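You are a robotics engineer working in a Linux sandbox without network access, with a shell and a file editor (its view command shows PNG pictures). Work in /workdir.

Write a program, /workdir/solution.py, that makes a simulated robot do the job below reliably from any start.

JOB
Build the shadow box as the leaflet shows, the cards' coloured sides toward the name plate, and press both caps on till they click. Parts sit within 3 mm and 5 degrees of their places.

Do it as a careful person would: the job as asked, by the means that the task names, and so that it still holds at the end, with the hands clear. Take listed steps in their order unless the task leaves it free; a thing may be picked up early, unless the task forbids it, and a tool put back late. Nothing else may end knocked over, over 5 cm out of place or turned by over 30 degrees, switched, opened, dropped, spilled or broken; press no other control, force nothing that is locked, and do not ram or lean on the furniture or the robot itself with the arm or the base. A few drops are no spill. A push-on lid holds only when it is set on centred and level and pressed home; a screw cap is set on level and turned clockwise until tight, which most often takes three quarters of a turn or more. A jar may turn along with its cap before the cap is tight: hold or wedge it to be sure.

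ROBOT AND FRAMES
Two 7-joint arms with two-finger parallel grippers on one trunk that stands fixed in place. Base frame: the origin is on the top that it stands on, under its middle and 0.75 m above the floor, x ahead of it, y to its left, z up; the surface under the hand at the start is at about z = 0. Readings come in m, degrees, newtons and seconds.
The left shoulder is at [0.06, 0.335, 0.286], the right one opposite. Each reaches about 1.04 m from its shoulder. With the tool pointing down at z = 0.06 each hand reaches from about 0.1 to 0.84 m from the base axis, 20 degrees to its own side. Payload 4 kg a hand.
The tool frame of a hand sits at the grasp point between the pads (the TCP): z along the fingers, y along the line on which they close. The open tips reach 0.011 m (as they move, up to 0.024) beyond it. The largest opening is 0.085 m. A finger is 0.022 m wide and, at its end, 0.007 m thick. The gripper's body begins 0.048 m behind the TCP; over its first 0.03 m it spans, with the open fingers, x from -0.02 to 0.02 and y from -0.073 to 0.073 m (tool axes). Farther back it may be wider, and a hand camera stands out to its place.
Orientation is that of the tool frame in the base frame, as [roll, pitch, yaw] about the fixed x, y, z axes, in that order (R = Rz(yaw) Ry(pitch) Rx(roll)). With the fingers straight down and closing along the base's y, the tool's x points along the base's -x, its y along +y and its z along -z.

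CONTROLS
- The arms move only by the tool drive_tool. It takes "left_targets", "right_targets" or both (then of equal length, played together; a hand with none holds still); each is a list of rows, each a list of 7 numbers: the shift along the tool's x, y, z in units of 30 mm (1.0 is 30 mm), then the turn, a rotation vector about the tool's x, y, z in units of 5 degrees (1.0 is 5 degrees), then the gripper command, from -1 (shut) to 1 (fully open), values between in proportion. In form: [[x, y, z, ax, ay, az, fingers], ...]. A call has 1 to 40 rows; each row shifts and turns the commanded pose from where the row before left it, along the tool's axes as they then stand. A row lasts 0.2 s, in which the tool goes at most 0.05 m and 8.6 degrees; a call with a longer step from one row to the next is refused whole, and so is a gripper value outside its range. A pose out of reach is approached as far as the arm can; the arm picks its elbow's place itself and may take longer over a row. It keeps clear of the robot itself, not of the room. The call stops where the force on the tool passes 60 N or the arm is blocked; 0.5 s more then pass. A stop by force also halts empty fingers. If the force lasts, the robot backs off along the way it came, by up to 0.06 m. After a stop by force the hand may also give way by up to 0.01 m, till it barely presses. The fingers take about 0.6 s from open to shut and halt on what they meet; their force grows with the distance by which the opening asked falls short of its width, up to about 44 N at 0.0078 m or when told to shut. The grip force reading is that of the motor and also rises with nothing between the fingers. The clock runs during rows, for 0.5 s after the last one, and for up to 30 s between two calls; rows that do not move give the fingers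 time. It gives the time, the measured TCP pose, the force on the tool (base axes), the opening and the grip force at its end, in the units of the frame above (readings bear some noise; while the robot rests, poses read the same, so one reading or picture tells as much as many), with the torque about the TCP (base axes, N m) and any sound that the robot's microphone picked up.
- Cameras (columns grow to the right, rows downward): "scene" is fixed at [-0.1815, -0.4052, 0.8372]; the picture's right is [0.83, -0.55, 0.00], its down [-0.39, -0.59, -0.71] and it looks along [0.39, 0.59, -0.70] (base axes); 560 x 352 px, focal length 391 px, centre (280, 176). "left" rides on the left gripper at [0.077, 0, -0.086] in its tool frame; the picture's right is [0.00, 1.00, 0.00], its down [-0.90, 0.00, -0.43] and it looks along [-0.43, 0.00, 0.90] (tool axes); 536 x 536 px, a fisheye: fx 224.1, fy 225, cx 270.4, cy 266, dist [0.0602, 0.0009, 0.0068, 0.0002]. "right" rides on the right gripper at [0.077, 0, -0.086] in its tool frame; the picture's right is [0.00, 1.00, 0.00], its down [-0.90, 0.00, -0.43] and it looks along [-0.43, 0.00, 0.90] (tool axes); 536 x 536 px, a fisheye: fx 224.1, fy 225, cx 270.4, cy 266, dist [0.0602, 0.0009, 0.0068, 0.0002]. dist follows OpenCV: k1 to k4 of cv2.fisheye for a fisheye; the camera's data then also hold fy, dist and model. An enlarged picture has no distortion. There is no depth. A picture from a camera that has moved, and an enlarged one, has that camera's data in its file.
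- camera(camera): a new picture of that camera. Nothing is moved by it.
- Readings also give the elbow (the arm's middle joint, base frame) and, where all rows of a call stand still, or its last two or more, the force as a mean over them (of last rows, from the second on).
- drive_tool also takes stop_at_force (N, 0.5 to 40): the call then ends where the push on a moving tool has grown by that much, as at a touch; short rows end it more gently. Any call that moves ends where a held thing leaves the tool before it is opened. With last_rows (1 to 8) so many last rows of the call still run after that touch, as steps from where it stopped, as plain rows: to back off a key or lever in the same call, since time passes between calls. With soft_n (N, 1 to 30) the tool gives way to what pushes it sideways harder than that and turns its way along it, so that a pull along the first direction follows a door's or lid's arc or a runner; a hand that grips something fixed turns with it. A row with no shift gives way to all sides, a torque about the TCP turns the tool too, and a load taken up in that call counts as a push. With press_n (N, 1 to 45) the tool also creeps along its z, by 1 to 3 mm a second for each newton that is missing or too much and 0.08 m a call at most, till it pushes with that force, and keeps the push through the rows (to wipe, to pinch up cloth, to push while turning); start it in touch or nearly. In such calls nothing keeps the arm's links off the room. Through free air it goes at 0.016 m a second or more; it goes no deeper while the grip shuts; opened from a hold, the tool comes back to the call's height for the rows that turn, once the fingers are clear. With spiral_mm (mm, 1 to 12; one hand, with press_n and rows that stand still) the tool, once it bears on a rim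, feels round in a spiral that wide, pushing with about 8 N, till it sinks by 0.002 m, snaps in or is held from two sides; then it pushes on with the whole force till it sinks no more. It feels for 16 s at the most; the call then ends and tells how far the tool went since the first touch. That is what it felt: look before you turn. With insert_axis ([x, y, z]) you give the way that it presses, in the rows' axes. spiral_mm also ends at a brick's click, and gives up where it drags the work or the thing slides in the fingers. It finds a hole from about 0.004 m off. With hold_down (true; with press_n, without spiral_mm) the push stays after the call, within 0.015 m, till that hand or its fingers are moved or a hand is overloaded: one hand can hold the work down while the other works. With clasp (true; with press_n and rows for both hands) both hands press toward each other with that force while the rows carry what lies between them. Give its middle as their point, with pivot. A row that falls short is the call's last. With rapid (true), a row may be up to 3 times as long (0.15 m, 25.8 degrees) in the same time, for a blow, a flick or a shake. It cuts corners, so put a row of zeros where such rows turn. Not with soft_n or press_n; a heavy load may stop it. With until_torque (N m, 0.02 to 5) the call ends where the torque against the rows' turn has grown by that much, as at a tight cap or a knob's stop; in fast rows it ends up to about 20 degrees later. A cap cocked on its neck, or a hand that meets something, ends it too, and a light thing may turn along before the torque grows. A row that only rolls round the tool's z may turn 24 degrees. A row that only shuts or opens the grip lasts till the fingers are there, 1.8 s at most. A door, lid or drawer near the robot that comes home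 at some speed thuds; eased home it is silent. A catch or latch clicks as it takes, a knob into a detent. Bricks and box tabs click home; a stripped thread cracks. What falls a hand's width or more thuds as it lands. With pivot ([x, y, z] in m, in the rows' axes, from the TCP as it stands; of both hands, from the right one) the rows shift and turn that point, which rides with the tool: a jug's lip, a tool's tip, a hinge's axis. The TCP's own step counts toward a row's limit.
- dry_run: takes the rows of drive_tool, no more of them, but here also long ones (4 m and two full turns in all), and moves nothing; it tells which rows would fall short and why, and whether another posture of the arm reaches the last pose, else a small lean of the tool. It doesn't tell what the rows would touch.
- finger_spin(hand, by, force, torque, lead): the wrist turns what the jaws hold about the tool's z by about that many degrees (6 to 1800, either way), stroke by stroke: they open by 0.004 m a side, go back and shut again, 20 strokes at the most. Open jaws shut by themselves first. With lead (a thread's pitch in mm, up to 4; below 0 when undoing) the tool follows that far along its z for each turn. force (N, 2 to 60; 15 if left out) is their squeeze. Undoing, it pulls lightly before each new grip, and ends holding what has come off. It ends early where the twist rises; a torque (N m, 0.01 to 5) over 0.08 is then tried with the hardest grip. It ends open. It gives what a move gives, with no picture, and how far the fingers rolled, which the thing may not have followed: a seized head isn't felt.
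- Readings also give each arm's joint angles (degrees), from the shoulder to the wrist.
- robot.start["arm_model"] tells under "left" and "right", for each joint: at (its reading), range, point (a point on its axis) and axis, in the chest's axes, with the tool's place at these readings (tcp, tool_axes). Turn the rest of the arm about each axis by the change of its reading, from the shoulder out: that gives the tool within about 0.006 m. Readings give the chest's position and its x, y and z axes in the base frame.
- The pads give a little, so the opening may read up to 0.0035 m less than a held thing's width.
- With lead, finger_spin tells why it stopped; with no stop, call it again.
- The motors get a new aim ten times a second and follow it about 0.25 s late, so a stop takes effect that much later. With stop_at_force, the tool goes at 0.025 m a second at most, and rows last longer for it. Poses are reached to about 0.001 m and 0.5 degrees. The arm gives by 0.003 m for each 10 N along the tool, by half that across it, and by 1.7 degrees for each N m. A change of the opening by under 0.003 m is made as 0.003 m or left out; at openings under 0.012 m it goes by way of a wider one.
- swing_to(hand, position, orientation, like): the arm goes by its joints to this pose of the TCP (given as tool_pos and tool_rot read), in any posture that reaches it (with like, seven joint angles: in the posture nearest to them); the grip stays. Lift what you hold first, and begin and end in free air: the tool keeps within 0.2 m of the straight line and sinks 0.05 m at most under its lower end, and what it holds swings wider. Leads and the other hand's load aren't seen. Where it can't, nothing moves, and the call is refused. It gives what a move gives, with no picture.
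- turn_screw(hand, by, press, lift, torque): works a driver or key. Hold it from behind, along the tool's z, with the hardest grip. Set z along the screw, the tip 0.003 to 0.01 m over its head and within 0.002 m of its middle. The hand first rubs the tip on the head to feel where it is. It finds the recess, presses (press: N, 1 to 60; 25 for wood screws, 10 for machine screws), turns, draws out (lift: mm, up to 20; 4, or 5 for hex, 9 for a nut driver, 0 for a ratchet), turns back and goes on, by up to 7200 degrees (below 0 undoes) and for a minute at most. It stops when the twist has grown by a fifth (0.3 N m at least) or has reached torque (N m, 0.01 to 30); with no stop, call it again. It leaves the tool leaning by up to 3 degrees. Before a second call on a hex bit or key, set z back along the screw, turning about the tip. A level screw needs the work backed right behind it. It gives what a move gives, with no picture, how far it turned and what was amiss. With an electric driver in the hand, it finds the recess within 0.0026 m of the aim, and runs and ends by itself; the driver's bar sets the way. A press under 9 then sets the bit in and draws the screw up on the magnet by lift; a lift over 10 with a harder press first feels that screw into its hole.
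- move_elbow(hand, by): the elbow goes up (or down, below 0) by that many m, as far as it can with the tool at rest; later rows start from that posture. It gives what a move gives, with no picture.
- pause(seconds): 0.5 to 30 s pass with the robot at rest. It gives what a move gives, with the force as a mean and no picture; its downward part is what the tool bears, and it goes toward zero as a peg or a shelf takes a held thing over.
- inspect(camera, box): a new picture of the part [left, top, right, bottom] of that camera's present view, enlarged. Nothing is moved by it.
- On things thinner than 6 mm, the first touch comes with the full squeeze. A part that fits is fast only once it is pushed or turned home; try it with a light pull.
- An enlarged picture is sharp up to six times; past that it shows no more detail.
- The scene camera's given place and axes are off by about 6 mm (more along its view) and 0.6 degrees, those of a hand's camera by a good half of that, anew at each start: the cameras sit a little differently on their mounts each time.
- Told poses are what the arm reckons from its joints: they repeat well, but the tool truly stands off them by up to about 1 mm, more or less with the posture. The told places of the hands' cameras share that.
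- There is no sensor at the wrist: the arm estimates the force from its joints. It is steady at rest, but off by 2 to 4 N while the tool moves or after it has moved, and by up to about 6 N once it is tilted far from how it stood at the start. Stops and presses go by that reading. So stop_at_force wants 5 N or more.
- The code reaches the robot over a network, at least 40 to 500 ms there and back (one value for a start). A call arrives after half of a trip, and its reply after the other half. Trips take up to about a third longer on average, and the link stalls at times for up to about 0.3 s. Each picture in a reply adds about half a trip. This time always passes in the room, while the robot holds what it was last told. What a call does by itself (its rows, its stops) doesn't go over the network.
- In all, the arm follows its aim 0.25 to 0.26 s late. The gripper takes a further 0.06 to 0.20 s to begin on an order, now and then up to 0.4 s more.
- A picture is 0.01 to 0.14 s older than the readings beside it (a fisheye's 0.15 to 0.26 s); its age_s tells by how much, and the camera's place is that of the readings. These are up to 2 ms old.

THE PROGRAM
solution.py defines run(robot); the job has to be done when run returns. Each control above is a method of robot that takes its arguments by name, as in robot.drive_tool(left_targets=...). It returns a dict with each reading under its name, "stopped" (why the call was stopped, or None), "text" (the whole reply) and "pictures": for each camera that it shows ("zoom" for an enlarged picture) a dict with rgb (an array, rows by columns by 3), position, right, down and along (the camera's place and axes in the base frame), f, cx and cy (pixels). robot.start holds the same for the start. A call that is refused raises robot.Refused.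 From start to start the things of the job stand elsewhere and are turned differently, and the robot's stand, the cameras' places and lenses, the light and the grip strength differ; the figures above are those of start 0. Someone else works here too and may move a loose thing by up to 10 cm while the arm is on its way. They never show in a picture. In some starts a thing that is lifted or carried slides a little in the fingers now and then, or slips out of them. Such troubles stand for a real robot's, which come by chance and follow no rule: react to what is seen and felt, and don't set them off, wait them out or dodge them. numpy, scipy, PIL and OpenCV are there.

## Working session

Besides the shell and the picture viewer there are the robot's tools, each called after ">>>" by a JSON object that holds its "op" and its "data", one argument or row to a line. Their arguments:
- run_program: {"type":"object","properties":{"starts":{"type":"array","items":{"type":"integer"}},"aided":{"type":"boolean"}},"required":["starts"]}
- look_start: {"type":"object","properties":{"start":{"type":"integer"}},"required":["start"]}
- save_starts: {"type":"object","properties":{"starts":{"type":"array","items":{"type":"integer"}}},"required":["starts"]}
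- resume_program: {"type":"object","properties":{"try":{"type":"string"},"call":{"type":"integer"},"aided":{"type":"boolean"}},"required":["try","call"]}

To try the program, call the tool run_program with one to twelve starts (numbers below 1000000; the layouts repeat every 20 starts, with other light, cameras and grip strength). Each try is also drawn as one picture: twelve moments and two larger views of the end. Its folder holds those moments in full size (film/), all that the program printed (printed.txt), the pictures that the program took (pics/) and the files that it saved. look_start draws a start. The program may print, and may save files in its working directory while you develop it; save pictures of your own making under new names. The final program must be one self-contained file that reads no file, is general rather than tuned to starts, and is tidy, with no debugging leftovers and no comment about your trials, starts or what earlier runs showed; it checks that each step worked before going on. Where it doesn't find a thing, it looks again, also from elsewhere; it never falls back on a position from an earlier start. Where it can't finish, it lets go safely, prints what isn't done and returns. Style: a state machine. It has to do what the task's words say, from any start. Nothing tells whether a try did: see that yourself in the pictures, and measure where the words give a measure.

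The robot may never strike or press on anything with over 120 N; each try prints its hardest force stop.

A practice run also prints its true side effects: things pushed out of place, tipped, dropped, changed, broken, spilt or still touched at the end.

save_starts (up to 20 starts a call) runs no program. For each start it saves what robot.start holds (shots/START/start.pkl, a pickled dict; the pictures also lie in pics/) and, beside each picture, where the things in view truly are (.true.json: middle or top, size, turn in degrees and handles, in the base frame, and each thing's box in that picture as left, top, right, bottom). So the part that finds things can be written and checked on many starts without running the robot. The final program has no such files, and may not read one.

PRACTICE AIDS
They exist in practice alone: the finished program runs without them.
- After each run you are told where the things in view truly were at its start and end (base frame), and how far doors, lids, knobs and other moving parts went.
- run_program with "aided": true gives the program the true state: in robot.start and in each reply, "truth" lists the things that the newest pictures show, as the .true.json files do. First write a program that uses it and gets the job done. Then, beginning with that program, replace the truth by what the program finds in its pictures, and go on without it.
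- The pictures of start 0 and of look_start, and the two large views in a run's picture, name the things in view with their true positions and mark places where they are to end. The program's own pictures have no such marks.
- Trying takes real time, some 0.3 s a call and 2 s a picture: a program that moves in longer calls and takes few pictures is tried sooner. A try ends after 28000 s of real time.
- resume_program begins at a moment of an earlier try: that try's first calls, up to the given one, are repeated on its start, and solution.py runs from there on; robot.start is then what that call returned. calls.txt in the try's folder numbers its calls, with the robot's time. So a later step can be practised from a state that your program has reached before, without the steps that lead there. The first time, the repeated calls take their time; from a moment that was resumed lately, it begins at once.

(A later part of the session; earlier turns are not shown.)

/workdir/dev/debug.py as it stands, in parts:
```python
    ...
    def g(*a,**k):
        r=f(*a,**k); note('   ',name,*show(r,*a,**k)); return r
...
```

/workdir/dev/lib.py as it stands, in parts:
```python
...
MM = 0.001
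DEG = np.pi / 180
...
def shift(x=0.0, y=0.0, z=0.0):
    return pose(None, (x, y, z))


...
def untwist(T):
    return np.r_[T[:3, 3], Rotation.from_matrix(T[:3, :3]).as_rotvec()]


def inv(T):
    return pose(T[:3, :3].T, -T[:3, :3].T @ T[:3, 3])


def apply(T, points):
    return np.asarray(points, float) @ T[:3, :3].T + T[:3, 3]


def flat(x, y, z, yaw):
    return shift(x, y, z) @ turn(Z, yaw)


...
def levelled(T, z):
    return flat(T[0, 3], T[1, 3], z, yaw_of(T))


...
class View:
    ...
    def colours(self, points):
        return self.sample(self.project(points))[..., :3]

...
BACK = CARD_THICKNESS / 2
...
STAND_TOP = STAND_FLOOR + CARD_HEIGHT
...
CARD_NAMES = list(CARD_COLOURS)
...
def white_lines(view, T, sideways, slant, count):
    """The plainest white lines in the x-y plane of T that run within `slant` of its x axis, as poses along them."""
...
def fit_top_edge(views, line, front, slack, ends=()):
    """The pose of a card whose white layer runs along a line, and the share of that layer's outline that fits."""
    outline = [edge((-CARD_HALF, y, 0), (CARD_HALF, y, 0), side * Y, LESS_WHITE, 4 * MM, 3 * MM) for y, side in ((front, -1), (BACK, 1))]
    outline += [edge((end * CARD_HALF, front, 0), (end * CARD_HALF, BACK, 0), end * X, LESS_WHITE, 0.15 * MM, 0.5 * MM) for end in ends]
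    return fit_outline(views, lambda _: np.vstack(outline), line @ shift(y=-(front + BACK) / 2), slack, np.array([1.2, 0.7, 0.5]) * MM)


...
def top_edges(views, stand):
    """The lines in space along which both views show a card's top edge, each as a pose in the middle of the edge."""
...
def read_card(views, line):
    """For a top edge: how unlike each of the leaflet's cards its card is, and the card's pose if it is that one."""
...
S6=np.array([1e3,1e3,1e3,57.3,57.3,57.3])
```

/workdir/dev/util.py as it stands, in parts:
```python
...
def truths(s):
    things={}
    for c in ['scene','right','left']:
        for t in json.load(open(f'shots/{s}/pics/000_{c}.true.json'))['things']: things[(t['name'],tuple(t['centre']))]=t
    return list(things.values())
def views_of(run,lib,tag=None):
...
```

```bash
cd /workdir; cat src/60_job.py; cat dev/debug.py dev/exp4.py dev/smoke.py dev/util.py dev/build.sh dev/mklib.sh
```

```text
# ------------------------------------------------------------------ the job

TABLE = (0.05, 0.6, -0.6, 0.65)
PATIENCE = 6
LOOKOUTS = [(0.3, -0.27), (0.27, 0.0), (0.32, 0.3), (0.3, -0.45), (0.3, 0.5)]


class Job:
    """The state machine. Each state is a method that gives the next state, or raises Trouble."""

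    def __init__(self, robot):
        readings, self.room = dict(robot.start), Room()
        self.hands = left, right = [Hand(robot, side, readings, self.room) for side in ("left", "right")]
        left.other, right.other = right, left
        self.cards, self.roof = [Card(name) for name in CARD_NAMES], Roof()
        self.caps = first, second = Cap("first cap"), Cap("second cap")
        first.twin, second.twin = second, first
        self.frame = self.plan = None

    @property
    def open_parts(self):
        return [part for part in (*self.cards, self.roof, *self.caps) if not part.fitted]

    @property
    def part(self):
        return self.open_parts[0]

    @property
    def target(self):
        return self.frame @ self.plan.seat

    @property
    def holding(self):
        return self.part.held is not None and self.plan.hand.gap > self.part.width / 2

    def run(self):
        state = self.next_part
        while state is not None:
            try:
                step(state)
                state = state()
            except Trouble as trouble:
                print(f"{self.part.name}: {trouble}")
                note(traceback.format_exc())
                self.part.troubles += 1
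                state = None if self.part.troubles > PATIENCE else self.draw_back if self.holding else self.look_again
        self.wind_up()

    def next_part(self):
        if not self.open_parts:
            return None
        if self.frame is None:
            return self.find_frame
        if not all(hand.calibrated for hand in self.hands):
            return self.calibrate
        if self.part.pose is None:
            return {Card: self.find_cards, Roof: self.find_roof, Cap: self.find_caps}[type(self.part)]
        return self.reach

    # Finding things

    def overviews(self, first):
        """Brings a hand to one lookout after another, beginning with the nearest to y = first. Yields the hand and the spot."""
        for x, y in sorted(LOOKOUTS, key=lambda spot: abs(spot[1] - first)):
            hand, spot = self.hands[y < 0.15], np.array([x, y, 0.0])
            hand.other.park()
            hand.visit(hand.vantages(spot, 0.5))
            yield hand, spot

    def find_frame(self):
        for hand, _ in self.overviews(0.0):
            for _, guess in search(hand.look(), FRAME_LAYERS, np.arange(0, 360, 4) * DEG, TABLE, count=3):
                seen = lock_frame(hand.look(apply(guess, FRAME_BOX * [1.15, 1.15, 1])), guess, (0, np.pi))
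                if seen is not None:
                    self.frame = levelled(seen, 0)
                    return self.next_part
        raise Trouble("the frame is nowhere to be seen")

    def calibrate(self):
        """Looks at the frame from several sides, and finds from that how the camera sits on the hand."""
        hand = min(self.hands, key=lambda hand: (hand.calibrated, hand.parked))
        hand.other.park()
        tools, sightings = [], []
        for sight in ((0, 0, -1), (0.3, 0, -1), (-0.15, 0.3, -1), (-0.15, -0.3, -1)):
            places = hand.vantages(self.frame[:3, 3] + WALL_TOP * Z, 0.27, np.array(sight), 15 * DEG)
            places.sort(key=lambda T: sum(apart(T, tool)[1] < 65 * DEG for tool in tools))
            if not places:
                continue
            hand.visit(places)
            seen = lock_frame(hand.look(apply(self.frame, FRAME_BOX)), self.frame)
            if seen is not None:
                tools.append(hand.tool)
                sightings.append(inv(hand.tool @ hand.camera) @ seen)
                hand.camera, self.frame = solve_mount(hand.told_camera, self.frame, tools, sightings)
        if len(tools) < 3:
            raise Trouble(f"the {hand.side} camera doesn't see the frame well")
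        hand.calibrated = True
        return self.next_part

    def find_cards(self):
        """Finds the stand, and on it the cards that are left: their places, their colours and the way they face."""
        cards = [card for card in self.cards if not card.fitted]
        layers = stand_layers(range(-3, 4))
        for hand, _ in self.overviews(0.3):
            stand = search(hand.look(), layers, np.arange(0, 180, 2) * DEG, TABLE)[0][1]
            views = []
            for lean in (0.22, -0.22):
                hand.visit(hand.vantages(stand[:3, 3] + STAND_TOP * Z, 0.28, lean * stand[:3, 1] - Z, 12 * DEG))
                views.append(hand.look(apply(stand, STAND_BOX)))
                x, y = stand[:2, 3]
                yaws = yaw_of(stand) + np.arange(-8, 9) * DEG
                stand = search(views[-1], layers, yaws, (x - 0.2, x + 0.2, y - 0.2, y + 0.2), cell=2 * MM)[0][1]
            slots = [read_slot(views, stand @ shift(y=slot * STAND_PITCH, z=STAND_TOP)) for slot in range(-3, 4)]
            columns = [CARD_NAMES.index(card.colour) for card in cards]
            misses = np.array([miss[columns] for miss, _ in slots])
            note(misses)
            for row, column in zip(*linear_sum_assignment(misses)):
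                cards[column].pose = slots[row][1][columns[column]] if misses[row, column] < 3 else None
            if cards[0].pose is not None:
                self.room.parts_end = max(stand[0, 3] + 0.15, self.frame[0, 3] + 0.1)
                return self.reach
        raise Trouble(f"the {cards[0].name} isn't on the stand")

    def find_roof(self):
        for hand, _ in self.overviews(-0.3):
            for _, guess in search(hand.look(), ROOF_LAYERS, np.arange(0, 180, 4) * DEG, TABLE, count=3):
                self.roof.pose = lock_roof(hand.look(apply(raised(guess, ROOF_REST), ROOF_RIM * 1.3)), guess)
                if self.roof.pose is not None:
                    return self.reach
        raise Trouble("the roof is nowhere to be seen")

    def find_caps(self):
        caps = [cap for cap in self.caps if not cap.fitted]
        for hand, spot in self.overviews(-0.3):
            view = hand.look(spot + box_corners((-0.22, -0.26, 0), (0.22, 0.26, 0)))
            spots = [T[:3, 3] for score, T in search(view, CAP_LAYERS, [0], TABLE, count=8, cell=1.5 * MM)
                     if score > 0.25 and not covered(view, self.frame, T[:3, 3])]
            found = []
            for spot in spots[:4]:
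                if len(found) < len(caps) and all(np.linalg.norm((T[:3, 3] - spot)[:2]) > 15 * MM for T in found):
                    hand.visit(hand.vantages(spot, 0.3, spread=35 * DEG))
                    T = lock_cap(hand.look(spot + box_corners((-0.04, -0.04, 0), (0.04, 0.04, 0.03))), spot)
                    found += [] if T is None else [T]
            note('caps', [untwist(T) * S6 for T in found])
            for cap, T in itertools.zip_longest(caps, sorted(found, key=tilt_of)):
                cap.pose = T
            if found:
                return self.reach
        raise Trouble("no cap is to be seen")

    # Bringing a part to the frame

    def reach(self):
        """Brings a hand over the next part, in a posture from which it can carry the part all the way."""
        part = self.part
        self.room.parts_end = max(self.room.parts_end, part.pose[0, 3] + 0.04)
        for plan in make_plans(self.hands, part, self.frame):
            hand = plan.hand
            hand.other.park()
            hand.opening = part.opening
            hand.travel(raised(part.pose, 0.04) @ plan.grip, plan.joints)
            if hand.in_reach(plan.route(self.frame)):
                self.plan = plan
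                return self.pick
        raise Trouble(f"no hand can carry the {part.name} to its place")

    def pick(self):
        part, plan, hand = self.part, self.plan, self.plan.hand
        hand.set_opening(part.opening)
        part.pose = part.seen_near(hand, part.pose)
        if part.pose is None:
            raise Trouble(f"the {part.name} isn't where it was")
        hand.settle(raised(part.pose, 0.02) @ plan.grip, [(0, 0, 0.024)])
        if hand.move(raised(hand.aim, -0.02), speed=0.02, stop_at_force=8):
            if hand.tool[2, 3] > (part.pose @ plan.grip)[2, 3] + 6 * MM:
                raise Trouble(f"something is in the fingers' way at the {part.name}")
            hand.go(raised(hand.aim, 1.5 * MM))
        part.held = inv(hand.tool) @ part.pose
        hand.set_opening(0)
        note('gap', hand.gap)
        if not part.width / 2 < hand.gap < part.width + 3 * MM:
            raise Trouble(f"the fingers missed the {part.name}")
        hand.go(raised(hand.aim, 0.03), speed=0.06, rest=0)
        hand.go(plan.over(part.pose) @ plan.grip, rest=0)
        return self.carry

    def carry(self):
        plan, hand = self.plan, self.plan.hand
        hand.go(*plan.way(hand.aim @ inv(plan.grip), plan.hover(self.frame) @ inv(self.part.held) @ inv(plan.grip)))
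        return self.line_up

    def line_up(self):
        """Measures the frame and the part in the fingers afresh, and brings the part right over its seat."""
        part, plan, hand = self.part, self.plan, self.plan.hand
        frame = part.frame_seen(hand, self.frame, plan.seat)
        if frame is None:
            raise Trouble("the frame isn't where it was")
        self.frame = frame
        held = part.seen_in(hand)
        if held is None:
            raise Trouble(f"the {part.name} doesn't show in the fingers")
        part.held = held
        hand.go(plan.over(self.target) @ inv(held), speed=0.1, rest=0)
        return {Card: self.insert_card, Roof: self.lay_roof, Cap: self.set_cap}[type(part)]

    # Fitting it

    def short_of_seat(self):
        """How far the held part stands above its seat."""
        return (self.plan.hand.tool @ self.part.held)[2, 3] - self.target[2, 3]

    def lower_to(self, height, speed=0.025):
        """Lowers the held part till it is that far above its seat, or till it touches."""
        hand = self.plan.hand
        hand.move(raised(hand.aim, height - self.short_of_seat()), speed=speed, stop_at_force=7)
        note('short', self.short_of_seat() * 1e3)
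        return self.short_of_seat() < height + 3 * MM

    def unmoved(self):
        """Whether the part still sits in the fingers as it did: a part that catches on something swings in them."""
        before, now = self.part.held, self.part.seen_in(self.plan.hand)
        self.part.held = before if now is None or apart(before, now)[1] < 2.5 * DEG else now
        return now is not None and self.part.held is before

    def let_go(self, opening):
        hand = self.plan.hand
        hand.set_opening(opening)
        self.part.held = None
        hand.go(raised(hand.aim, 0.05))

    def insert_card(self):
        card, hand, depth = self.part, self.plan.hand, WALL_TOP - FLOOR
        hand.settle(raised(self.target, depth + 6 * MM) @ inv(card.held), apply(card.held, CARD_CORNERS[::2]))
        if not (self.lower_to(depth - 14 * MM) and self.unmoved() and self.lower_to(1.5 * MM, 0.1)):
            raise Trouble(f"the {card.name} catches on its way into the slot")
        self.let_go(12 * MM)
        hand.set_opening(card.opening)
        seen = card.seen_near(hand, self.target)
        card.fitted = True
        return self.next_part

    def lay_roof(self):
        roof, hand = self.part, self.plan.hand
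        holes = [(x, 0, 0) for x in (-PIN_X, PIN_X)]
        hand.settle(raised(self.target, PIN_TOP - WALL_TOP + 5 * MM) @ inv(roof.held), apply(roof.held, holes))
        if not (self.lower_to(1 * MM, 0.015) and self.unmoved()):
            raise Trouble("the roof catches on a pin")
        self.let_go(roof.opening)
        seen = roof.seen_near(hand, self.target)
        roof.fitted = True
        return self.next_part

    def set_cap(self):
        cap, hand = self.part, self.plan.hand
        hand.heard = hand.other.heard = ""
        hand.settle(raised(self.target, PIN_TOP - ROOF_TOP + 5 * MM) @ inv(cap.held), [cap.held[:3, 3]])
        if not self.lower_to(2.5 * MM, 0.01):
            raise Trouble(f"the {cap.name} catches on its pin")
        self.let_go(cap.opening)
        return self.press_cap

    def press_cap(self):
        """Presses the cap home with the shut fingertips, harder and harder till it clicks."""
        cap, crown = self.part, apply(self.target, CAP_HEIGHT * Z)
        choices = []
        for hand, heading, lean in itertools.product(self.hands, np.arange(12) * 30 * DEG, np.array([0, 10, -10]) * DEG):
            T = tips_at(crown, heading, lean)
            strain = hand.strain([raised(T, 0.05), T], hand.obstacles(False))[0]
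            choices.append((strain + 3 * abs(lean) + hand.parked + 0.1 * apart(hand.aim, T)[1], hand, T))
        _, hand, T = min(choices, key=lambda choice: choice[0])
        hand.other.park()
        hand.opening = 0.0
        hand.travel(raised(T, 0.03))
        seen = cap.seen_near(hand, self.target)
        if seen is None or apart(at_height(seen, ROOF_TOP), self.target)[0] > 3 * MM or tilt_of(seen) > 15 * DEG:
            raise Trouble(f"the {cap.name} isn't on its pin")
        for force in (15, 25, 35):
            hand.settle(raised(T, 8 * MM), [(0, 0, finger_reach(0))])
            hand.move(raised(hand.aim, -10 * MM), speed=0.01, stop_at_force=6)
            height = hand.press(force)[2, 3] - T[2, 3]
            note('press', force, height * 1e3, hand.heard)
            if "snap" in hand.heard + hand.other.heard:
                break
        else:
            raise Trouble(f"the {cap.name} doesn't click")
        hand.go(raised(T, 0.03))
        cap.seen_near(hand, self.target)
        cap.fitted, cap.pose = True, None
        cap.twin.seats = [seat for seat in cap.twin.seats if seat[0, 3] * self.plan.seat[0, 3] < 0]
        return self.next_part

    # Recovering and ending

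    def draw_back(self):
        """Lifts the held part clear, to try again."""
        hand = self.plan.hand
        lowest = apply(hand.aim @ self.part.held, self.part.corners)[:, 2].min()
        hand.go(raised(hand.aim, max(0.0, CARRY_HEIGHT - lowest)), speed=0.08)
        return self.carry

    def look_again(self):
        """With empty fingers: takes the hands up and forgets where the part was."""
        self.part.pose = self.part.held = None
        for hand in self.hands:
            hand.opening = max(hand.opening, self.part.opening)
            hand.rise()
        return self.next_part

    def put_back(self):
        part, plan, hand = self.part, self.plan, self.plan.hand
        self.draw_back()
        hand.go(*plan.way(hand.aim @ inv(plan.grip), plan.over(part.pose) @ inv(part.held) @ inv(plan.grip), back=True))
        hand.move(raised(part.pose, MM) @ inv(part.held), speed=0.1, stop_at_force=7)

    def wind_up(self):
        """Sets down what is still held, takes the hands clear and tells what is left undone."""
        if self.open_parts and self.holding:
            with contextlib.suppress(Trouble):
                self.put_back()
            self.plan.hand.set_opening(self.part.opening)
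        for hand in self.hands:
            hand.rise()
        if self.open_parts:
            print("Not fitted:", ", ".join(part.name for part in self.open_parts))
        else:
            print("The shadow box is built, and both caps have clicked.")


def run(robot):
    Job(robot).run()


# ---- development only
import pickle, time, traceback
S6=np.array([1e3,1e3,1e3,57.3,57.3,57.3])
np.set_printoptions(suppress=True,linewidth=170,precision=2)
VIEWS=[]; TAG=['']; LOG=open('log.txt','w'); JOB=[None]
def note(*a): print(*a,file=LOG,flush=True)
def thing(r,name): return [t for t in r['truth'] if t['name']==name]
_look=Hand.look
def look(self,points=None):
    v=_look(self,points); j=JOB[0]
    VIEWS.append(dict(side=self.side,pose=v.pose,tool=v.tool,gap=v.gap,tag=TAG[0],f=v.focal[0],clock=self.readings['clock'],
        job=dict(frame=j.frame,part={k:x for k,x in vars(j.part).items() if k not in('twin','seats')} if j.open_parts else None,seat=j.plan.seat if j.plan else None) if j else None, grip=j.plan.grip if j and j.plan else None))
    VIEWS[-1]=pickle.loads(pickle.dumps(VIEWS[-1]))
    note('   view',len(VIEWS)-1,self.side); pickle.dump(VIEWS,open('views.pkl','wb')); return v
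Hand.look=look
def spy(name,show):
    f=globals()[name]
    def g(*a,**k):
        r=f(*a,**k); note('   ',name,*show(r,*a,**k)); return r
    globals()[name]=g
#spy('fit_outline',lambda r,views,outline,start,*a,**k:(getattr(outline,'__name__',''),untwist(inv(start)@r[0])*S6,round(r[1],2)))
spy('search',lambda r,*a,**k:[(round(float(s),2),T[:2,3]*1e3,round(yaw_of(T)/DEG)) for s,T in r])
spy('solve_mount',lambda r,told,frame,tools,sights:(untwist(inv(told)@r[0])*S6,r[1][:2,3]*1e3,round(yaw_of(r[1])/DEG,2),[untwist(inv(r[1]@shift(z=WALL_TOP))@t@r[0]@s@shift(z=WALL_TOP))*S6 for t,s in zip(tools,sights)] if len(tools)==4 else ''))
spy('make_plans',lambda r,*a:(len(r),[(p.hand.side,untwist(p.grip@FINGERS_DOWN)*S6,round(p.spin/DEG),p.detour) for p in r[:1]]))
_drive=Hand.drive
def drive(self,poses,**o):
    h=self.heard; r=_drive(self,poses,**o)
    if r or o or self.heard[len(h):]: note('    drive',self.side,o,r and r[:90],'F',self.reading('contact_force'),'gap',self.gap,'err',untwist(inv(poses[-1])@self.tool)*S6,self.heard[len(h):])
    return r
Hand.drive=drive
spy('lock_roof',lambda r,*a:(None if r is None else untwist(r)*S6,))
spy('lock_cap',lambda r,*a:(None if r is None else untwist(r)*S6,))
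SKIP=0
def step(state):
    job=JOB[0]; TAG[0]=state.__name__; note(TAG[0],job.part.name if job.open_parts else '',job.hands[0].readings['clock'])
def run(robot):
    job=Job(robot); JOB[0]=job
    for c in job.cards[:SKIP]: c.fitted=True
    job.run()
"""Runs solution.py's state machine on a fake robot; perception runs on junk pictures and its results are overridden."""
import sys,pickle,os,random,time; sys.path.insert(0,'/workdir/dev'); sys.path.insert(0,'/workdir')
os.chdir('/workdir'); from util import truths
s=int(sys.argv[1]) if len(sys.argv)>1 else 8; P=float(sys.argv[2]) if len(sys.argv)>2 else 0
random.seed(int(sys.argv[3]) if len(sys.argv)>3 else 0)
start=pickle.load(open(f'shots/{s}/start.pkl','rb')); TR=truths(s); os.makedirs('/tmp/smoke',exist_ok=True); os.chdir('/tmp/smoke')
import solution as L; from solution import *
g=lambda n:[t for t in TR if n in t['name']]
f=g('frame')[0]; FRAME=flat(*f['centre'][:2],0,f['yaw']*DEG)@shift(y=0.011)
CARDS={n:flat(*g(n+' ')[0]['centre'][:2],STAND_TOP,g(n+' ')[0]['yaw']*DEG) for n in CARD_NAMES if n not in('gold','teal')}
for n,k in(('gold','gold window'),('teal','teal ridge')): CARDS[n]=flat(*g(k)[0]['centre'][:2],STAND_TOP,g(k)[0]['yaw']*DEG)
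ROOF=flat(*g('frosted')[0]['centre'][:2],ROOF_REST,g('frosted')[0]['yaw']*DEG)
CAPS=[shift(*t['centre'])@(turn(Z,0.05)@turn(X,np.pi/2) if t['centre'][2]<0.0095 else np.eye(4))@shift(z=-0.01) for t in g('pin cap')]
JOBS=[]; init=Job.__init__
def ini(self,r): init(self,r); JOBS.append(self)
Job.__init__=ini
bad=lambda:random.random()<P
class R:
    class Refused(Exception): pass
    def __init__(self):
        self.start=start; self.T={h:pose(Rotation.from_euler('xyz',start[h+'_tool_rot'],degrees=True).as_matrix(),start[h+'_tool_pos']) for h in('left','right')}; self.gap={'left':.085,'right':.085}
    def reply(self,**k):
        r=dict(stopped=None,text='',clock=0,pictures={}); r.update(k)
        for h,T in self.T.items(): r.update({h+'_tool_pos':T[:3,3].tolist(),h+'_tool_rot':Rotation.from_matrix(T[:3,:3]).as_euler('xyz',degrees=True).tolist(),h+'_finger_gap':self.gap[h]})
        for h in JOBS[0].hands:
            e=h.kinematics.postures(self.T[h.side])[1]
            if len(e): r[h.side+'_elbow']=e[len(e)//2].tolist()
        return r
    def drive_tool(self,left_targets=None,right_targets=None,**o):
        h='left' if left_targets else 'right'; rows=left_targets or right_targets; assert 1<=len(rows)<=40
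        stop='stopped by force' if 'stop_at_force' in o and bad() else None
        for r in rows[:1] if stop else rows:
            r=np.array(r); assert np.linalg.norm(r[:3])*.03<=.05 and np.linalg.norm(r[3:6])*5<=8.6 and abs(r[6])<=1,r
            self.T[h]=self.T[h]@twist(np.r_[r[:3]*.03,r[3:6]*5*DEG]); j=JOBS[0]
            self.gap[h]=max((r[6]+1)/2*.085,j.part.width if j.open_parts and j.part.held is not None and not (r[6]==-1 and self.gap[h]==0) else 0)
        if rows[-1][6]==-1 and random.random()<P/6: self.gap[h]=0; stop='the held thing left'
        return self.reply(stopped=stop,**({'heard':'snap'} if 'press_n' in o and not bad() else {}))
    def dry_run(self,**k): return dict(text='fine')
    def pause(self,**k): return self.reply()
    def swing_to(self,hand,position,orientation,like): self.T[hand]=pose(Rotation.from_euler('xyz',orientation,degrees=True).as_matrix(),position); return self.reply()
    def camera(self,camera): return self.reply(pictures={camera:start['pictures'][camera]})
    def inspect(self,camera,box): assert box[2]>box[0] and box[3]>box[1],box; return self.reply(pictures={'zoom':start['pictures'][camera]})
seen=set()
def over(name,fn):
    orig=getattr(L,name)
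    def w(*a,**k):
        key=(name,sys._getframe(1).f_code.co_name)
        if key not in seen: seen.add(key); orig(*a,**k)
        return fn(*a,**k)
    setattr(L,name,w)
def srch(view,layers,yaws,area,count=1,cell=0):
    if layers is L.FRAME_LAYERS: return [(1,FRAME)]
    if layers is L.CAP_LAYERS: return [(1,levelled(c,0)) for c in CAPS]
    if layers[0][1]=='line': return [(1,levelled(CARDS['gold'],0))]
    return [(1,levelled(ROOF,0))]
def rs(views,place):
    n=min(CARDS,key=lambda n:apart(CARDS[n],place)[0]); return np.array([0 if m==n else 5. for m in CARD_NAMES]),[CARDS[n]]*7
over('search',srch); over('read_slot',rs)
over('fit_outline',lambda v,o,st,*a,**k:(st,0.0 if bad() else 1.0))
over('fit_top_edge',lambda v,gs,*a:(gs,0.0 if bad() else 1.0)); over('card_miss',lambda *a:0.0)
over('fit_held_card',lambda v,gs,*a:(gs,0.0 if bad() else 1.0))
over('lock_frame',lambda *a,**k:None if bad() else FRAME); over('lock_roof',lambda *a,**k:None if bad() else ROOF)
over('lock_cap',lambda v,sp,*a,**k:None if bad() else min(CAPS,key=lambda c:np.linalg.norm(c[:2,3]-sp[:2])))
t=time.time(); L.run(R()); print('smoke ok',round(time.time()-t))
import json,glob,numpy as np,cv2
from PIL import Image
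def load(path):
    if not path.endswith('.png'): path+='.png'
    d=json.load(open(path[:-4]+'.json'))
    d={k:(np.array(v) if isinstance(v,list) else v) for k,v in d.items()}
    d['rgb']=np.array(Image.open(path).convert('RGB'))
    return d
def save(path,im): Image.fromarray(np.clip(im,0,255).astype(np.uint8)).save(path)
def bundle(V,Ts,g,free,model,reaches,lib,pose_sigma=None,tol=0.4):
    """joint fit of geometry g[free] (mm) and one pose per view"""
    MM=1e-3; nf=len(free); g=g.copy(); Ts=list(Ts)
    for reach in reaches:
        M=[]
        for v,T in zip(V,Ts):
            eye=lib.apply(lib.inv(T),v.eye); found,normal,good=lib.find_edges(v,T,model(g,eye),reach*MM); M.append((eye,found,normal,good))
        for it in range(4):
            N=nf+6*len(V); A=np.eye(N)*1e-3; b=np.zeros(N); allr=[]
            for i,(v,T,(eye,found,normal,good)) in enumerate(zip(V,Ts,M)):
                def res(x):
                    gg=g.copy(); gg[free]+=x[:nf]
                    return np.sum((v.project(lib.apply(T@lib.twist(x[nf:]*MM),model(gg,eye)[:,:3]))-found)*normal,-1)[good]
                r=res(np.zeros(nf+6)); J=np.column_stack([(res(e*1e-3)-r)/1e-3 for e in np.eye(nf+6)])
                w=1/(1+(r/(tol*max(1,reach)))**2); idx=np.r_[np.arange(nf),nf+6*i+np.arange(6)]
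                A[np.ix_(idx,idx)]+=J.T@(J*w[:,None]); b[idx]+=J.T@(w*r); allr.append(r)
            x=-np.linalg.solve(A,b); g[free]+=x[:nf]; Ts=[T@lib.twist(x[nf+6*i:][:6]*MM) for i,T in enumerate(Ts)]
        print(reach,g.round(2).tolist(),np.median(np.abs(np.concatenate(allr))).round(3))
    return g,Ts
def truths(s):
    things={}
    for c in ['scene','right','left']:
        for t in json.load(open(f'shots/{s}/pics/000_{c}.true.json'))['things']: things[(t['name'],tuple(t['centre']))]=t
    return list(things.values())
def views_of(run,lib,tag=None):
    import pickle,os
    meta=pickle.load(open(run+'/views.pkl','rb'))
    fs=[f for f in sorted(glob.glob(run+'/pics/*.png')) if not os.path.basename(f).startswith('000_')]
    out=[];j=0
    for m in meta:
        while True:
            f=fs[j]; j+=1; d=json.load(open(f[:-4]+'.json'))
            if np.linalg.norm(np.array(d['position'])-m['pose'][:3,3])<0.015 and ('f' not in m or abs(m['f']-d['f'])<0.2) and not (m['tag']!='over' and 'dist' in d and 'f' not in m): break
        if tag is None or m['tag'].startswith(tag):
            v=lib.View(load(f),m['pose'],m['tool'],m['gap']); v.tag=m['tag']; v.file=f; v.meta=m; out.append(v)
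    return out
def overlay(v,pts,scale=2,crop=None):
    im=cv2.resize(v.image[...,:3],None,fx=scale,fy=scale,interpolation=cv2.INTER_CUBIC).clip(0,255).astype(np.uint8).copy()
    for p in v.project(pts): cv2.circle(im,tuple(int(round(x)) for x in np.clip((p+0.5)*scale-0.5,-9,9999)),1,(0,255,0) ,-1)
    return im
#!/bin/bash
# build.sh [extra files...]: concatenates the sources into solution.py
cd /workdir; cat src/[0-9]*.py "$@" > solution.py
cd /workdir; (cat src/[0-9]*.py; echo "def note(*a): pass"; echo "S6=np.array([1e3,1e3,1e3,57.3,57.3,57.3])") > dev/lib.py
```

```bash
cd /workdir; ls runs/015_start8 runs/015_start8/film; cat dev/t_survey.py dev/show.py dev/lg.py dev/t_cardplan.py dev/t_plan.py dev/t_held.py
```

```text
runs/015_start8:
calls.txt
film
film.png
log.txt
pics
printed.txt
solution.py
views.pkl

runs/015_start8/film:
00_0s.png
01_41s.png
02_68s.png
03_96s.png
04_129s.png
05_162s.png
06_210s.png
07_266s.png
08_335s.png
09_436s.png
10_525s.png
11_659s.png
import sys,pickle,time,os; sys.path.insert(0,'dev')
from util import *; import lib; from lib import *
np.set_printoptions(suppress=True,linewidth=200,precision=1)
for run in sys.argv[1:]:
    s=int(run.split('start')[1])%20; TR=truths(s); g=lambda n:[t for t in TR if n in t['name']]
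    st=g('card stand')[0]; stand=flat(*st['centre'][:2],STAND_TOP,st['yaw']*DEG+0.02)@shift(0.004,0.007)
    true={n:(lambda t:flat(*t['centre'][:2],STAND_TOP,t['yaw']*DEG))([t for t in g(n+' ') if 'card' in t['name']][0]) for n in CARD_NAMES}
    V=views_of(run,lib); idx=[i for i,v in enumerate(V) if v.tag in('find_cards','survey') and v.dist is None]
    for a,b in list(zip(idx[::2],idx[1::2]))[:3]:
        views=[V[a],V[b]]; t0=time.time(); E=top_edges(views,stand); t1=time.time(); R=[read_card(views,e) for e in E]
        misses=np.array([m for m,_ in R]); out=[]
        for r,c in zip(*linear_sum_assignment(np.minimum(misses,3.5))):
            if misses[r,c]<3:
                d=untwist(inv(true[CARD_NAMES[c]])@R[r][1][c])*S6
                out.append(f"{CARD_NAMES[c][:3]} {misses[r,c]:.1f}"+(f" {d}" if np.abs(d).max()>2.5 else f" [{d[0]:.1f}]"))
        print(run[5:],a,len(E),' | '.join(out),f'{t1-t0:.1f}+{time.time()-t1:.1f}s')
import sys,pickle,glob,os,json; sys.path.insert(0,'dev')
from util import *; import lib
# show.py run cols size view-indices...
V=views_of('runs/'+sys.argv[1],lib); cols=int(sys.argv[2]); size=int(sys.argv[3])
ims=[cv2.resize(V[int(i)].image[...,:3],(size,size),interpolation=cv2.INTER_AREA) for i in sys.argv[4:]]
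while len(ims)%cols: ims.append(ims[0]*0)
save('/tmp/m.png',np.vstack([np.hstack(ims[i:i+cols]) for i in range(0,len(ims),cols)]))
import sys,re
L=open(f'/workdir/runs/{sys.argv[1]}/log.txt').read().split('\n'); t0,t1=float(sys.argv[2]),float(sys.argv[3]); t=0; tb=False; out=[]
for l in L:
    if l.startswith('Traceback'): tb=True
    if tb:
        if 'Trouble:' in l and not l.startswith(' '): tb=False; l='!! '+l.split('Trouble:')[1][:90]
        else: continue
    m=re.match(r'^[a-z_]+ [a-z]+( [a-z]+)? ([\d.]+)$',l)
    if m and not l.startswith(('gap','short','press')): t=float(m.group(2))
    if l.startswith('next_part') or not l.strip() or not t0<=t<=t1: continue
    if l.startswith('    drive') and ' None F' in l and 'snap' not in l and len(sys.argv)<5: continue
    if l.startswith('   view'): out[-1:]=[(out[-1] if out else '')+' v'+l.split()[1]]; continue
    l=re.sub(r'(\.\d\d)\d+',r'\1',l); l=re.sub(r' +',' ',l).replace('the force on the tool changed by as much as was asked','force').replace('array','')
    out.append(l[:200])
print('\n'.join(out))
import sys,pickle,time; sys.path.insert(0,'dev')
from util import *; from lib import *; import lib
S6=np.array([1e3,1e3,1e3,57.3,57.3,57.3]); np.set_printoptions(suppress=True,linewidth=170,precision=0)
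class R: pass
ORDER='red teal pink gold orange purple blue'.split()
def setup(s):
    r=R(); r.start=pickle.load(open(f'shots/{s%20}/start.pkl','rb')); job=Job(r); T=truths(s%20)
    g=lambda n:[t for t in T if n in t['name']]
    f=g('frame')[0]; frame=flat(*f['centre'][:2],0,f['yaw']*DEG)@shift(y=0.011)
    st=g('card stand')[0]; stand=flat(*st['centre'][:2],STAND_TOP,st['yaw']*DEG)
    if s>=20:
        rs=np.random.RandomState(s); sx=rs.choice([0.275,0.275,0.275,0.33,0.377])+rs.uniform(-.004,.004); fy=rs.uniform(-0.09,0.15)
        frame=flat(max(0.178,sx-rs.uniform(0,0.135)),fy,0,rs.uniform(-np.pi,np.pi))@shift(y=0.011); stand=flat(sx,fy+rs.uniform(.23,.31),STAND_TOP,rs.uniform(-105,-73)*DEG)
    job.room.parts_end=max(stand[0,3]+0.15,frame[0,3]+0.1)
    for c in job.cards: c.pose=stand@shift(y=(ORDER.index(c.colour)-3)*STAND_PITCH)
    return job,frame
if __name__=='__main__':
  for s in range(int(sys.argv[1]),int(sys.argv[2])):
    job,frame=setup(s); out=[]; t0=time.time()
    for c in job.cards:
        if s>=20 and c.colour not in('red','teal','pink','blue'): continue
        P=make_plans(job.hands,c,frame)
        if not P: out.append(c.colour+' NONE'+str(c.pose[:2,3]*1e3)+str(frame[:2,3]*1e3)+'%.0f'%(yaw_of(frame)/DEG)); continue
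        pl=P[0]; h=pl.hand; sr=h.strain(pl.route(frame),h.obstacles(False))[0]
        Tt=c.pose@pl.grip; eye=apply(pl.grip,CAMERA_PLACE)
        if abs(eye[0])>(0.1 if s<20 else 0.14) or pl.let_go_height or sr>(0.7 if s<20 else 1.5):
            out.append(f"{c.colour[:3]} {h.side[0]} l{tilt_of(pl.grip@FINGERS_DOWN)/DEG:.0f} e{eye[0]*1e3:.0f} s{sr:.1f} h{pl.let_go_height*1e3:.0f} n{len(P)}")
    if out: print(s,' | '.join(out))
import sys,pickle,time; sys.path.insert(0,'dev')
from util import *; from lib import *; import lib
S6=np.array([1e3,1e3,1e3,57.3,57.3,57.3]); np.set_printoptions(suppress=True,linewidth=170,precision=0)
class R: pass
for s in range(20):
    r=R(); r.start=pickle.load(open(f'shots/{s}/start.pkl','rb')); job=Job(r); T=truths(s)
    g=lambda n:[t for t in T if n in t['name']]
    f=g('frame')[0]; frame=flat(*f['centre'][:2],0,f['yaw']*DEG)@shift(y=0.011)
    st=g('card stand'); job.room.parts_end=max(st[0]['centre'][0]+0.15,frame[0,3]+0.1)
    out=[]
    items=[(job.roof,flat(*t['centre'][:2],ROOF_REST,t['yaw']*DEG)) for t in g('frosted')[:1]]
    caps=[]
    for t in g('pin cap'):
        if t['centre'][2]<0.0095: caps.append(shift(*t['centre'])@turn(Z,0.05)@turn(X,np.pi/2)@shift(z=-0.01))
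        else: caps.append(shift(*t['centre'])@shift(z=-0.01))
    for c,p in zip(job.caps,caps): c.pose=p
    items+=list(zip(job.caps,caps))
    for part,p in items:
      part.pose=p; job.room.parts_end=max(job.room.parts_end,p[0,3]+0.04); seats=part.seats
      for sub in ([seats] if part is job.roof else [seats[:6],seats[6:]]):
        part.seats=sub; t=time.time(); P=make_plans(job.hands,part,frame)
        if not P: out.append(f'{part.name[:4]} NONE'); continue
        pl=P[0]; sr=pl.hand.strain(pl.route(frame),pl.hand.obstacles(False))[0]
        out.append(f"{part.name[:4]} {pl.hand.side[0]} l{tilt_of(pl.grip@FINGERS_DOWN)/DEG:.0f} s{sr:.1f} n{len(P)}")
    print(s,' | '.join(out),f'{time.time()-t:.1f}')
import sys; sys.path.insert(0,'dev'); sys.path.insert(0,'.')
from util import *; from solution import *; import solution
ims=[]
for s in range(6):
  V=views_of(f'runs/011_start{s}',solution,'insert_card')
  for v in V[1::4]:
    j=v.meta['job']; C0=v.tool@pinched(j['held']); e=np.sign(j['held'][0,0]); n=CARD_NAMES[j['inserted']]
    t=time.time(); C,sh=fit_held_card(v,C0,n); d=untwist(inv(C0)@C)*S6
    print(s,j['inserted'],v.meta['side'][0],e,d,round(sh,2),'bottom',((apply(inv(C0)@C,CARD_CORNERS[::2])-CARD_CORNERS[::2])*1e3).ravel(),'eye',round(apply(inv(C),v.eye)[1]*1e3,1))
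    pts=np.array([(e*.08,y,z) for y in (-.0015,.0015) for z in (0,-.11)])
    im=v.image[...,:3].clip(0,255).astype(np.uint8).copy(); P=v.project(apply(C,pts))
    for p,d in zip(P,(1,1,-1,-1)):
        d=np.sign(p[0]-P[:,0].mean()); cv2.line(im,(int(p[0]+4*d),int(round(p[1]))),(int(p[0]+16*d),int(round(p[1]))),(0,255,0),1)
    c=int(P[:,0].mean()); im=im[:,c-57:c+57].copy(); cv2.putText(im,f"{s}.{j['inserted']}",(2,14),0,0.5,(0,255,0)); ims.append(im)
while len(ims)%14: ims.append(ims[0]*0)
save('/tmp/m.png',np.vstack([np.hstack(ims[i:i+14]) for i in range(0,len(ims),14)]))
```

View /workdir/start0/pics/000_scene.png

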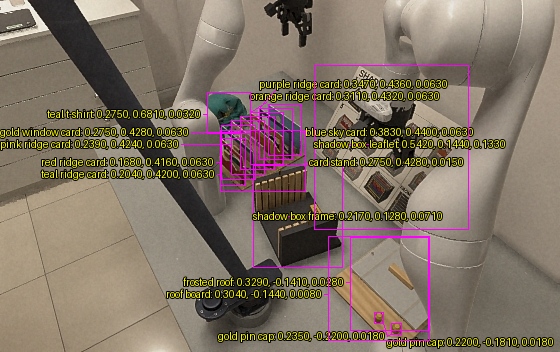

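```bash
cd /workdir; dev/mklib.sh; python dev/t_survey.py runs/015_*; python dev/show.py 015_start8 2 536 11 12
```

```text
015_start0 11 7 red 0.6 [-1.3] | tea 1.1 [-0.9] | pur 0.6 [-0.9] | pin 2.4 [-1.0] | gol 0.6 [-0.8] | blu 0.1 [-0.8] | ora 0.1 [-1.4] 0.2+0.3s
015_start1 11 7 pur 0.5 [0.9] | red 0.6 [-1.0] | tea 0.5 [-0.3] | pin 0.8 [-0.5] | gol 0.9 [0.2] | blu 0.2 [0.5] | ora 0.1 [0.0] 0.2+0.3s
015_start1 28 7 tea 0.4 [0.6] | red 0.4 [0.1] | pur 0.5 [1.5] | gol 0.6 [1.0] | ora 0.8 [23.5 -3.9 12.  -3.9 10.  -0.3] 0.2+0.8s
015_start1 32 7 red 0.4 [0.0] | pur 0.5 [1.7] | tea 0.2 [0.6] | gol 0.8 [1.1] | ora 0.7 [23.5 -3.9 12.8 -1.9 10.3 -0.4] 0.2+0.8s
015_start12 11 7 pur 0.2 [0.2] | red 0.3 [0.2] | tea 0.2 [0.2] | gol 1.1 [0.3] | pin 1.1 [0.2] | blu 0.2 [0.1] | ora 0.3 [0.1] 0.2+0.3s
015_start19 11 8 red 0.3 [-0.5] | pin 0.1 [0.1] | pur 0.7 [0.4] | tea 0.9 [0.5] | gol 0.8 [-0.2] | blu 0.1 [-0.0] | ora 0.1 [0.4] 0.2+0.5s
015_start5 11 8 pur 1.0 [0.1] | red 0.4 [0.4] | tea 0.3 [-0.2] | pin 0.3 [0.3] | gol 1.1 [-0.1] | blu 0.3 [0.6] | ora 0.2 [0.4] 0.2+0.5s
015_start5 23 7 red 0.3 [0.0] | tea 0.9 [-0.4] | gol 1.9 [-0.3] | pin 0.9 [-1.0] | pur 0.9 [-0.1] | ora 0.2 [0.4] 0.2+0.5s
015_start8 11 7 pur 0.7 [-0.7] | tea 1.3 [-0.1] | ora 1.6 [0.2] | gol 1.9 [-0.0] | blu 0.2 [-0.7] | pin 0.6 [  0.6 -72.3   0.    0.    0.    0.5] 0.2+0.3s
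015_start8 25 6 tea 0.2 [0.4] | red 0.3 [0.7] | ora 1.5 [-9.9 -0.9  0.   0.   0.   0.9] | gol 2.1 [0.3] | pur 1.5 [-0.8] 0.2+0.5s
015_start8 33 5 red 0.2 [0.8] | tea 0.1 [0.6] | gol 1.9 [0.5] | pur 1.0 [-0.6] 0.2+0.2s
```

View /tmp/m.png

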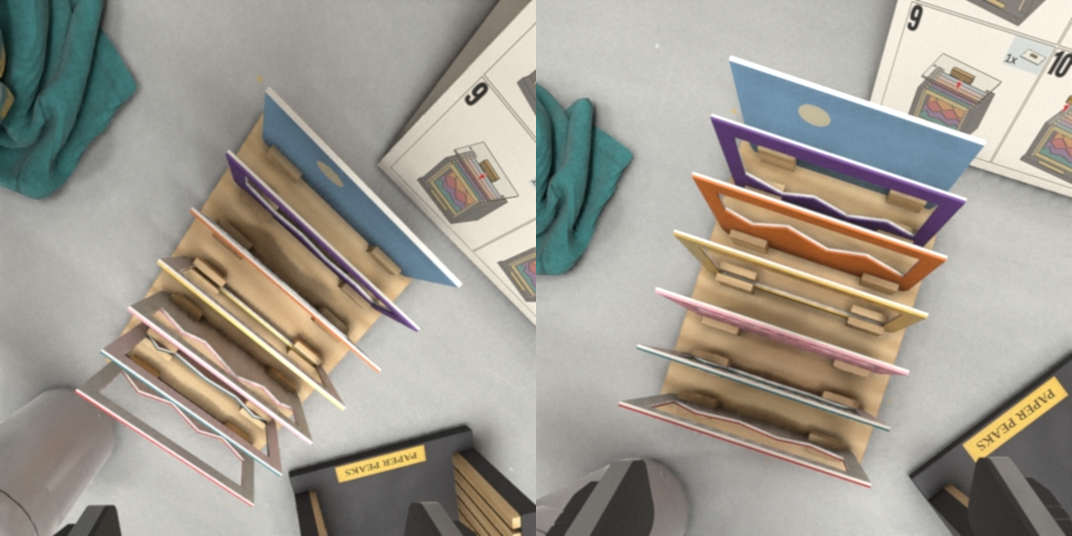

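```bash
cd /workdir; cat > /tmp/t1.py <<'E'
import sys,pickle,time,os; sys.path.insert(0,'dev')
from util import *; import lib; from lib import *
np.set_printoptions(suppress=True,linewidth=200,precision=2)
run=sys.argv[1]; a=int(sys.argv[2]); b=a+1
s=int(run.split('start')[1])%20; TR=truths(s); g=lambda n:[t for t in TR if n in t['name']]
st=g('card stand')[0]; stand=flat(*st['centre'][:2],STAND_TOP,st['yaw']*DEG+0.02)@shift(0.004,0.007)
V=views_of(run,lib); views=[V[a],V[b]]
for v in views:
    print([ (round(untwist(inv(stand)@l)[1]*1e3,1),round(untwist(inv(stand)@l)[5]*57.3,1)) for l in white_lines(v,stand,0.165,12*DEG,12)])
E=top_edges(views,stand); print(CARD_NAMES)
for e in E:
    m,P=read_card(views,e); print(untwist(inv(stand)@e)*S6,m)
    for front in (0.0,-BACK):
        T,share=fit_top_edge(views,levelled(e,STAND_TOP),front,[2*MM,MM,2*MM,0,DEG,DEG],(-1,1))
        print('     ',front,untwist(inv(stand)@T)*S6,round(share,2))
        if front==0:
          for v in views:
            pr=[np.median(v.colours(apply(T,[(x,y*MM,0) for x in np.linspace(-.07,.07,40)])),0).round().astype(int).tolist() for y in (-2,-1.5,-1,-.5,0,.5,1,1.5,2,2.5,3)]
            print('        ',pr)
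E
python /tmp/t1.py runs/015_start8 11
```

```text
[(np.float64(65.5), np.float64(-0.6)), (np.float64(-78.5), np.float64(-0.6)), (np.float64(29.8), np.float64(-0.6)), (np.float64(-43.0), np.float64(-0.8)), (np.float64(-7.0), np.float64(-0.8)), (np.float64(100.8), np.float64(-0.6)), (np.float64(-114.5), np.float64(-0.6)), (np.float64(59.0), np.float64(-0.6)), (np.float64(4.3), np.float64(-0.6)), (np.float64(-50.0), np.float64(-0.2)), (np.float64(-33.0), np.float64(-0.4)), (np.float64(-2.5), np.float64(3.6))]
[(np.float64(29.3), np.float64(-0.6)), (np.float64(65.3), np.float64(-0.6)), (np.float64(-6.7), np.float64(-0.6)), (np.float64(-78.7), np.float64(-0.6)), (np.float64(-43.2), np.float64(-0.6)), (np.float64(-114.5), np.float64(-0.6)), (np.float64(100.5), np.float64(-0.6)), (np.float64(-104.2), np.float64(-0.2)), (np.float64(-74.5), np.float64(-0.6)), (np.float64(-21.5), np.float64(-0.6)), (np.float64(37.3), np.float64(-0.8)), (np.float64(33.3), np.float64(6.6))]
['blue', 'pink', 'orange', 'red', 'purple', 'teal', 'gold']
[-3.54 65.61 -0.7   0.    0.   -0.6 ] [4.82 4.23 4.51 4.51 0.75 3.79 2.31]
      0.0 [-3.03 64.59  0.11 -0.   -0.13 -0.66] 0.74
         [[82, 59, 87], [88, 63, 98], [97, 71, 108], [116, 94, 123], [155, 137, 153], [196, 182, 183], [211, 199, 190], [202, 188, 171], [179, 162, 139], [160, 139, 110], [156, 132, 99]]
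         [[108, 74, 130], [127, 94, 150], [148, 119, 170], [186, 166, 204], [230, 219, 241], [250, 248, 255], [230, 236, 243], [180, 194, 205], [132, 152, 166], [110, 135, 154], [107, 135, 156]]
      -0.0015 [-3.08 65.32  0.46 -0.   -0.29 -0.75] 0.52
[ -5.54 -78.74  -0.7   -0.    -0.    -0.6 ] [1.23 2.34 3.75 3.75 3.75 1.32 3.54]
      0.0 [ -4.82 -79.43   0.02  -0.    -0.16  -0.57] 0.75
         [[127, 126, 122], [127, 136, 132], [135, 151, 150], [159, 178, 178], [194, 210, 211], [223, 233, 233], [234, 238, 236], [224, 220, 217], [199, 188, 185], [175, 159, 154], [162, 142, 136]]
         [[127, 118, 97], [112, 113, 99], [101, 110, 100], [119, 127, 120], [162, 167, 159], [200, 198, 188], [202, 196, 186], [178, 171, 160], [146, 137, 127], [110, 104, 95], [90, 87, 79]]
      -0.0015 [ -4.96 -78.45   0.51  -0.    -0.88  -0.2 ] 0.74
[-4.08 29.76 -1.4   0.    0.   -0.6 ] [2.74 4.67 1.61 3.39 4.91 4.31 3.41]
      0.0 [-3.44 28.66  0.27 -0.   -0.01 -0.59] 0.6
         [[206, 159, 115], [211, 154, 109], [214, 150, 108], [219, 161, 127], [236, 191, 165], [249, 219, 200], [243, 227, 213], [225, 215, 205], [192, 185, 179], [173, 166, 159], [142, 137, 125]]
         [[197, 114, 60], [223, 140, 87], [240, 166, 121], [251, 200, 168], [255, 235, 215], [254, 248, 237], [229, 224, 219], [167, 161, 162], [107, 96, 104], [73, 57, 72], [69, 50, 71]]
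      -0.0015 [-3.67 29.96 -1.11  0.    0.03 -0.63] 0.61
[ -5.27 -43.14  -0.75  -0.    -0.56  -0.64] [2.94 2.82 5.95 5.95 5.95 5.95 5.33]
      0.0 [ -4.38 -43.88   0.22  -0.    -0.36  -1.33] 0.43
         [[181, 146, 137], [194, 171, 151], [214, 184, 182], [232, 203, 207], [246, 219, 223], [253, 234, 237], [254, 240, 242], [253, 243, 243], [228, 219, 216], [193, 184, 177], [161, 150, 139]]
         [[178, 128, 133], [179, 131, 133], [191, 137, 141], [209, 154, 158], [228, 173, 177], [239, 192, 193], [239, 210, 207], [216, 199, 185], [189, 174, 155], [170, 152, 127], [148, 128, 107]]
      -0.0015 [ -4.31 -43.13   0.11  -0.    -0.27  -0.6 ] 1.0
[-4.19 -6.84  0.65 -0.   -0.56 -0.71] [2.81 3.61 4.5  5.18 5.26 5.26 1.9 ]
      0.0 [-4.03 -7.1  -0.55 -0.   -0.11 -0.63] 0.55
         [[197, 179, 125], [231, 222, 162], [251, 247, 188], [255, 254, 203], [255, 254, 215], [250, 246, 219], [232, 224, 207], [199, 188, 174], [167, 153, 138], [156, 137, 120], [159, 139, 118]]
         [[184, 151, 85], [212, 178, 111], [228, 199, 135], [241, 218, 167], [253, 240, 205], [255, 248, 226], [243, 233, 212], [216, 196, 172], [194, 169, 139], [189, 161, 124], [190, 161, 122]]
      -0.0015 [-4.01 -6.93  0.53 -0.   -0.6  -0.55] 0.82
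[ -2.54 100.94  -0.7    0.     0.    -0.6 ] [0.2  3.87 3.93 3.93 3.93 3.93 3.93]
      0.0 [ -2.74 101.02  -0.77  -0.    -0.08  -0.61] 0.55
         [[135, 144, 150], [192, 195, 193], [227, 224, 216], [234, 228, 216], [235, 228, 214], [235, 228, 215], [224, 218, 206], [186, 182, 173], [146, 143, 135], [135, 132, 125], [135, 132, 126]]
         [[178, 197, 210], [229, 239, 245], [252, 254, 255], [254, 255, 255], [255, 255, 255], [255, 255, 254], [246, 246, 244], [221, 221, 218], [198, 198, 194], [193, 191, 186], [193, 192, 187]]
      -0.0015 [ -2.65 100.55  -0.09  -0.    -0.16  -0.65] 0.96
[  -5.   -114.45   -0.      0.      0.     -0.6 ] [1.47 0.65 2.77 1.94 2.77 2.77 2.24]
      0.0 [  -5.22 -115.32    0.08   -0.     -0.08   -0.62] 0.95
         [[214, 178, 175], [213, 167, 164], [216, 162, 161], [229, 176, 175], [245, 200, 199], [252, 219, 218], [243, 221, 218], [218, 203, 199], [186, 175, 170], [158, 149, 143], [144, 135, 127]]
         [[164, 136, 133], [154, 111, 108], [148, 97, 92], [166, 118, 112], [195, 160, 151], [209, 187, 177], [199, 186, 175], [174, 164, 153], [150, 141, 131], [138, 129, 118], [139, 127, 114]]
      -0.0015 [  -5.   -113.91    0.87   -0.     -0.03   -0.57] 0.68
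```

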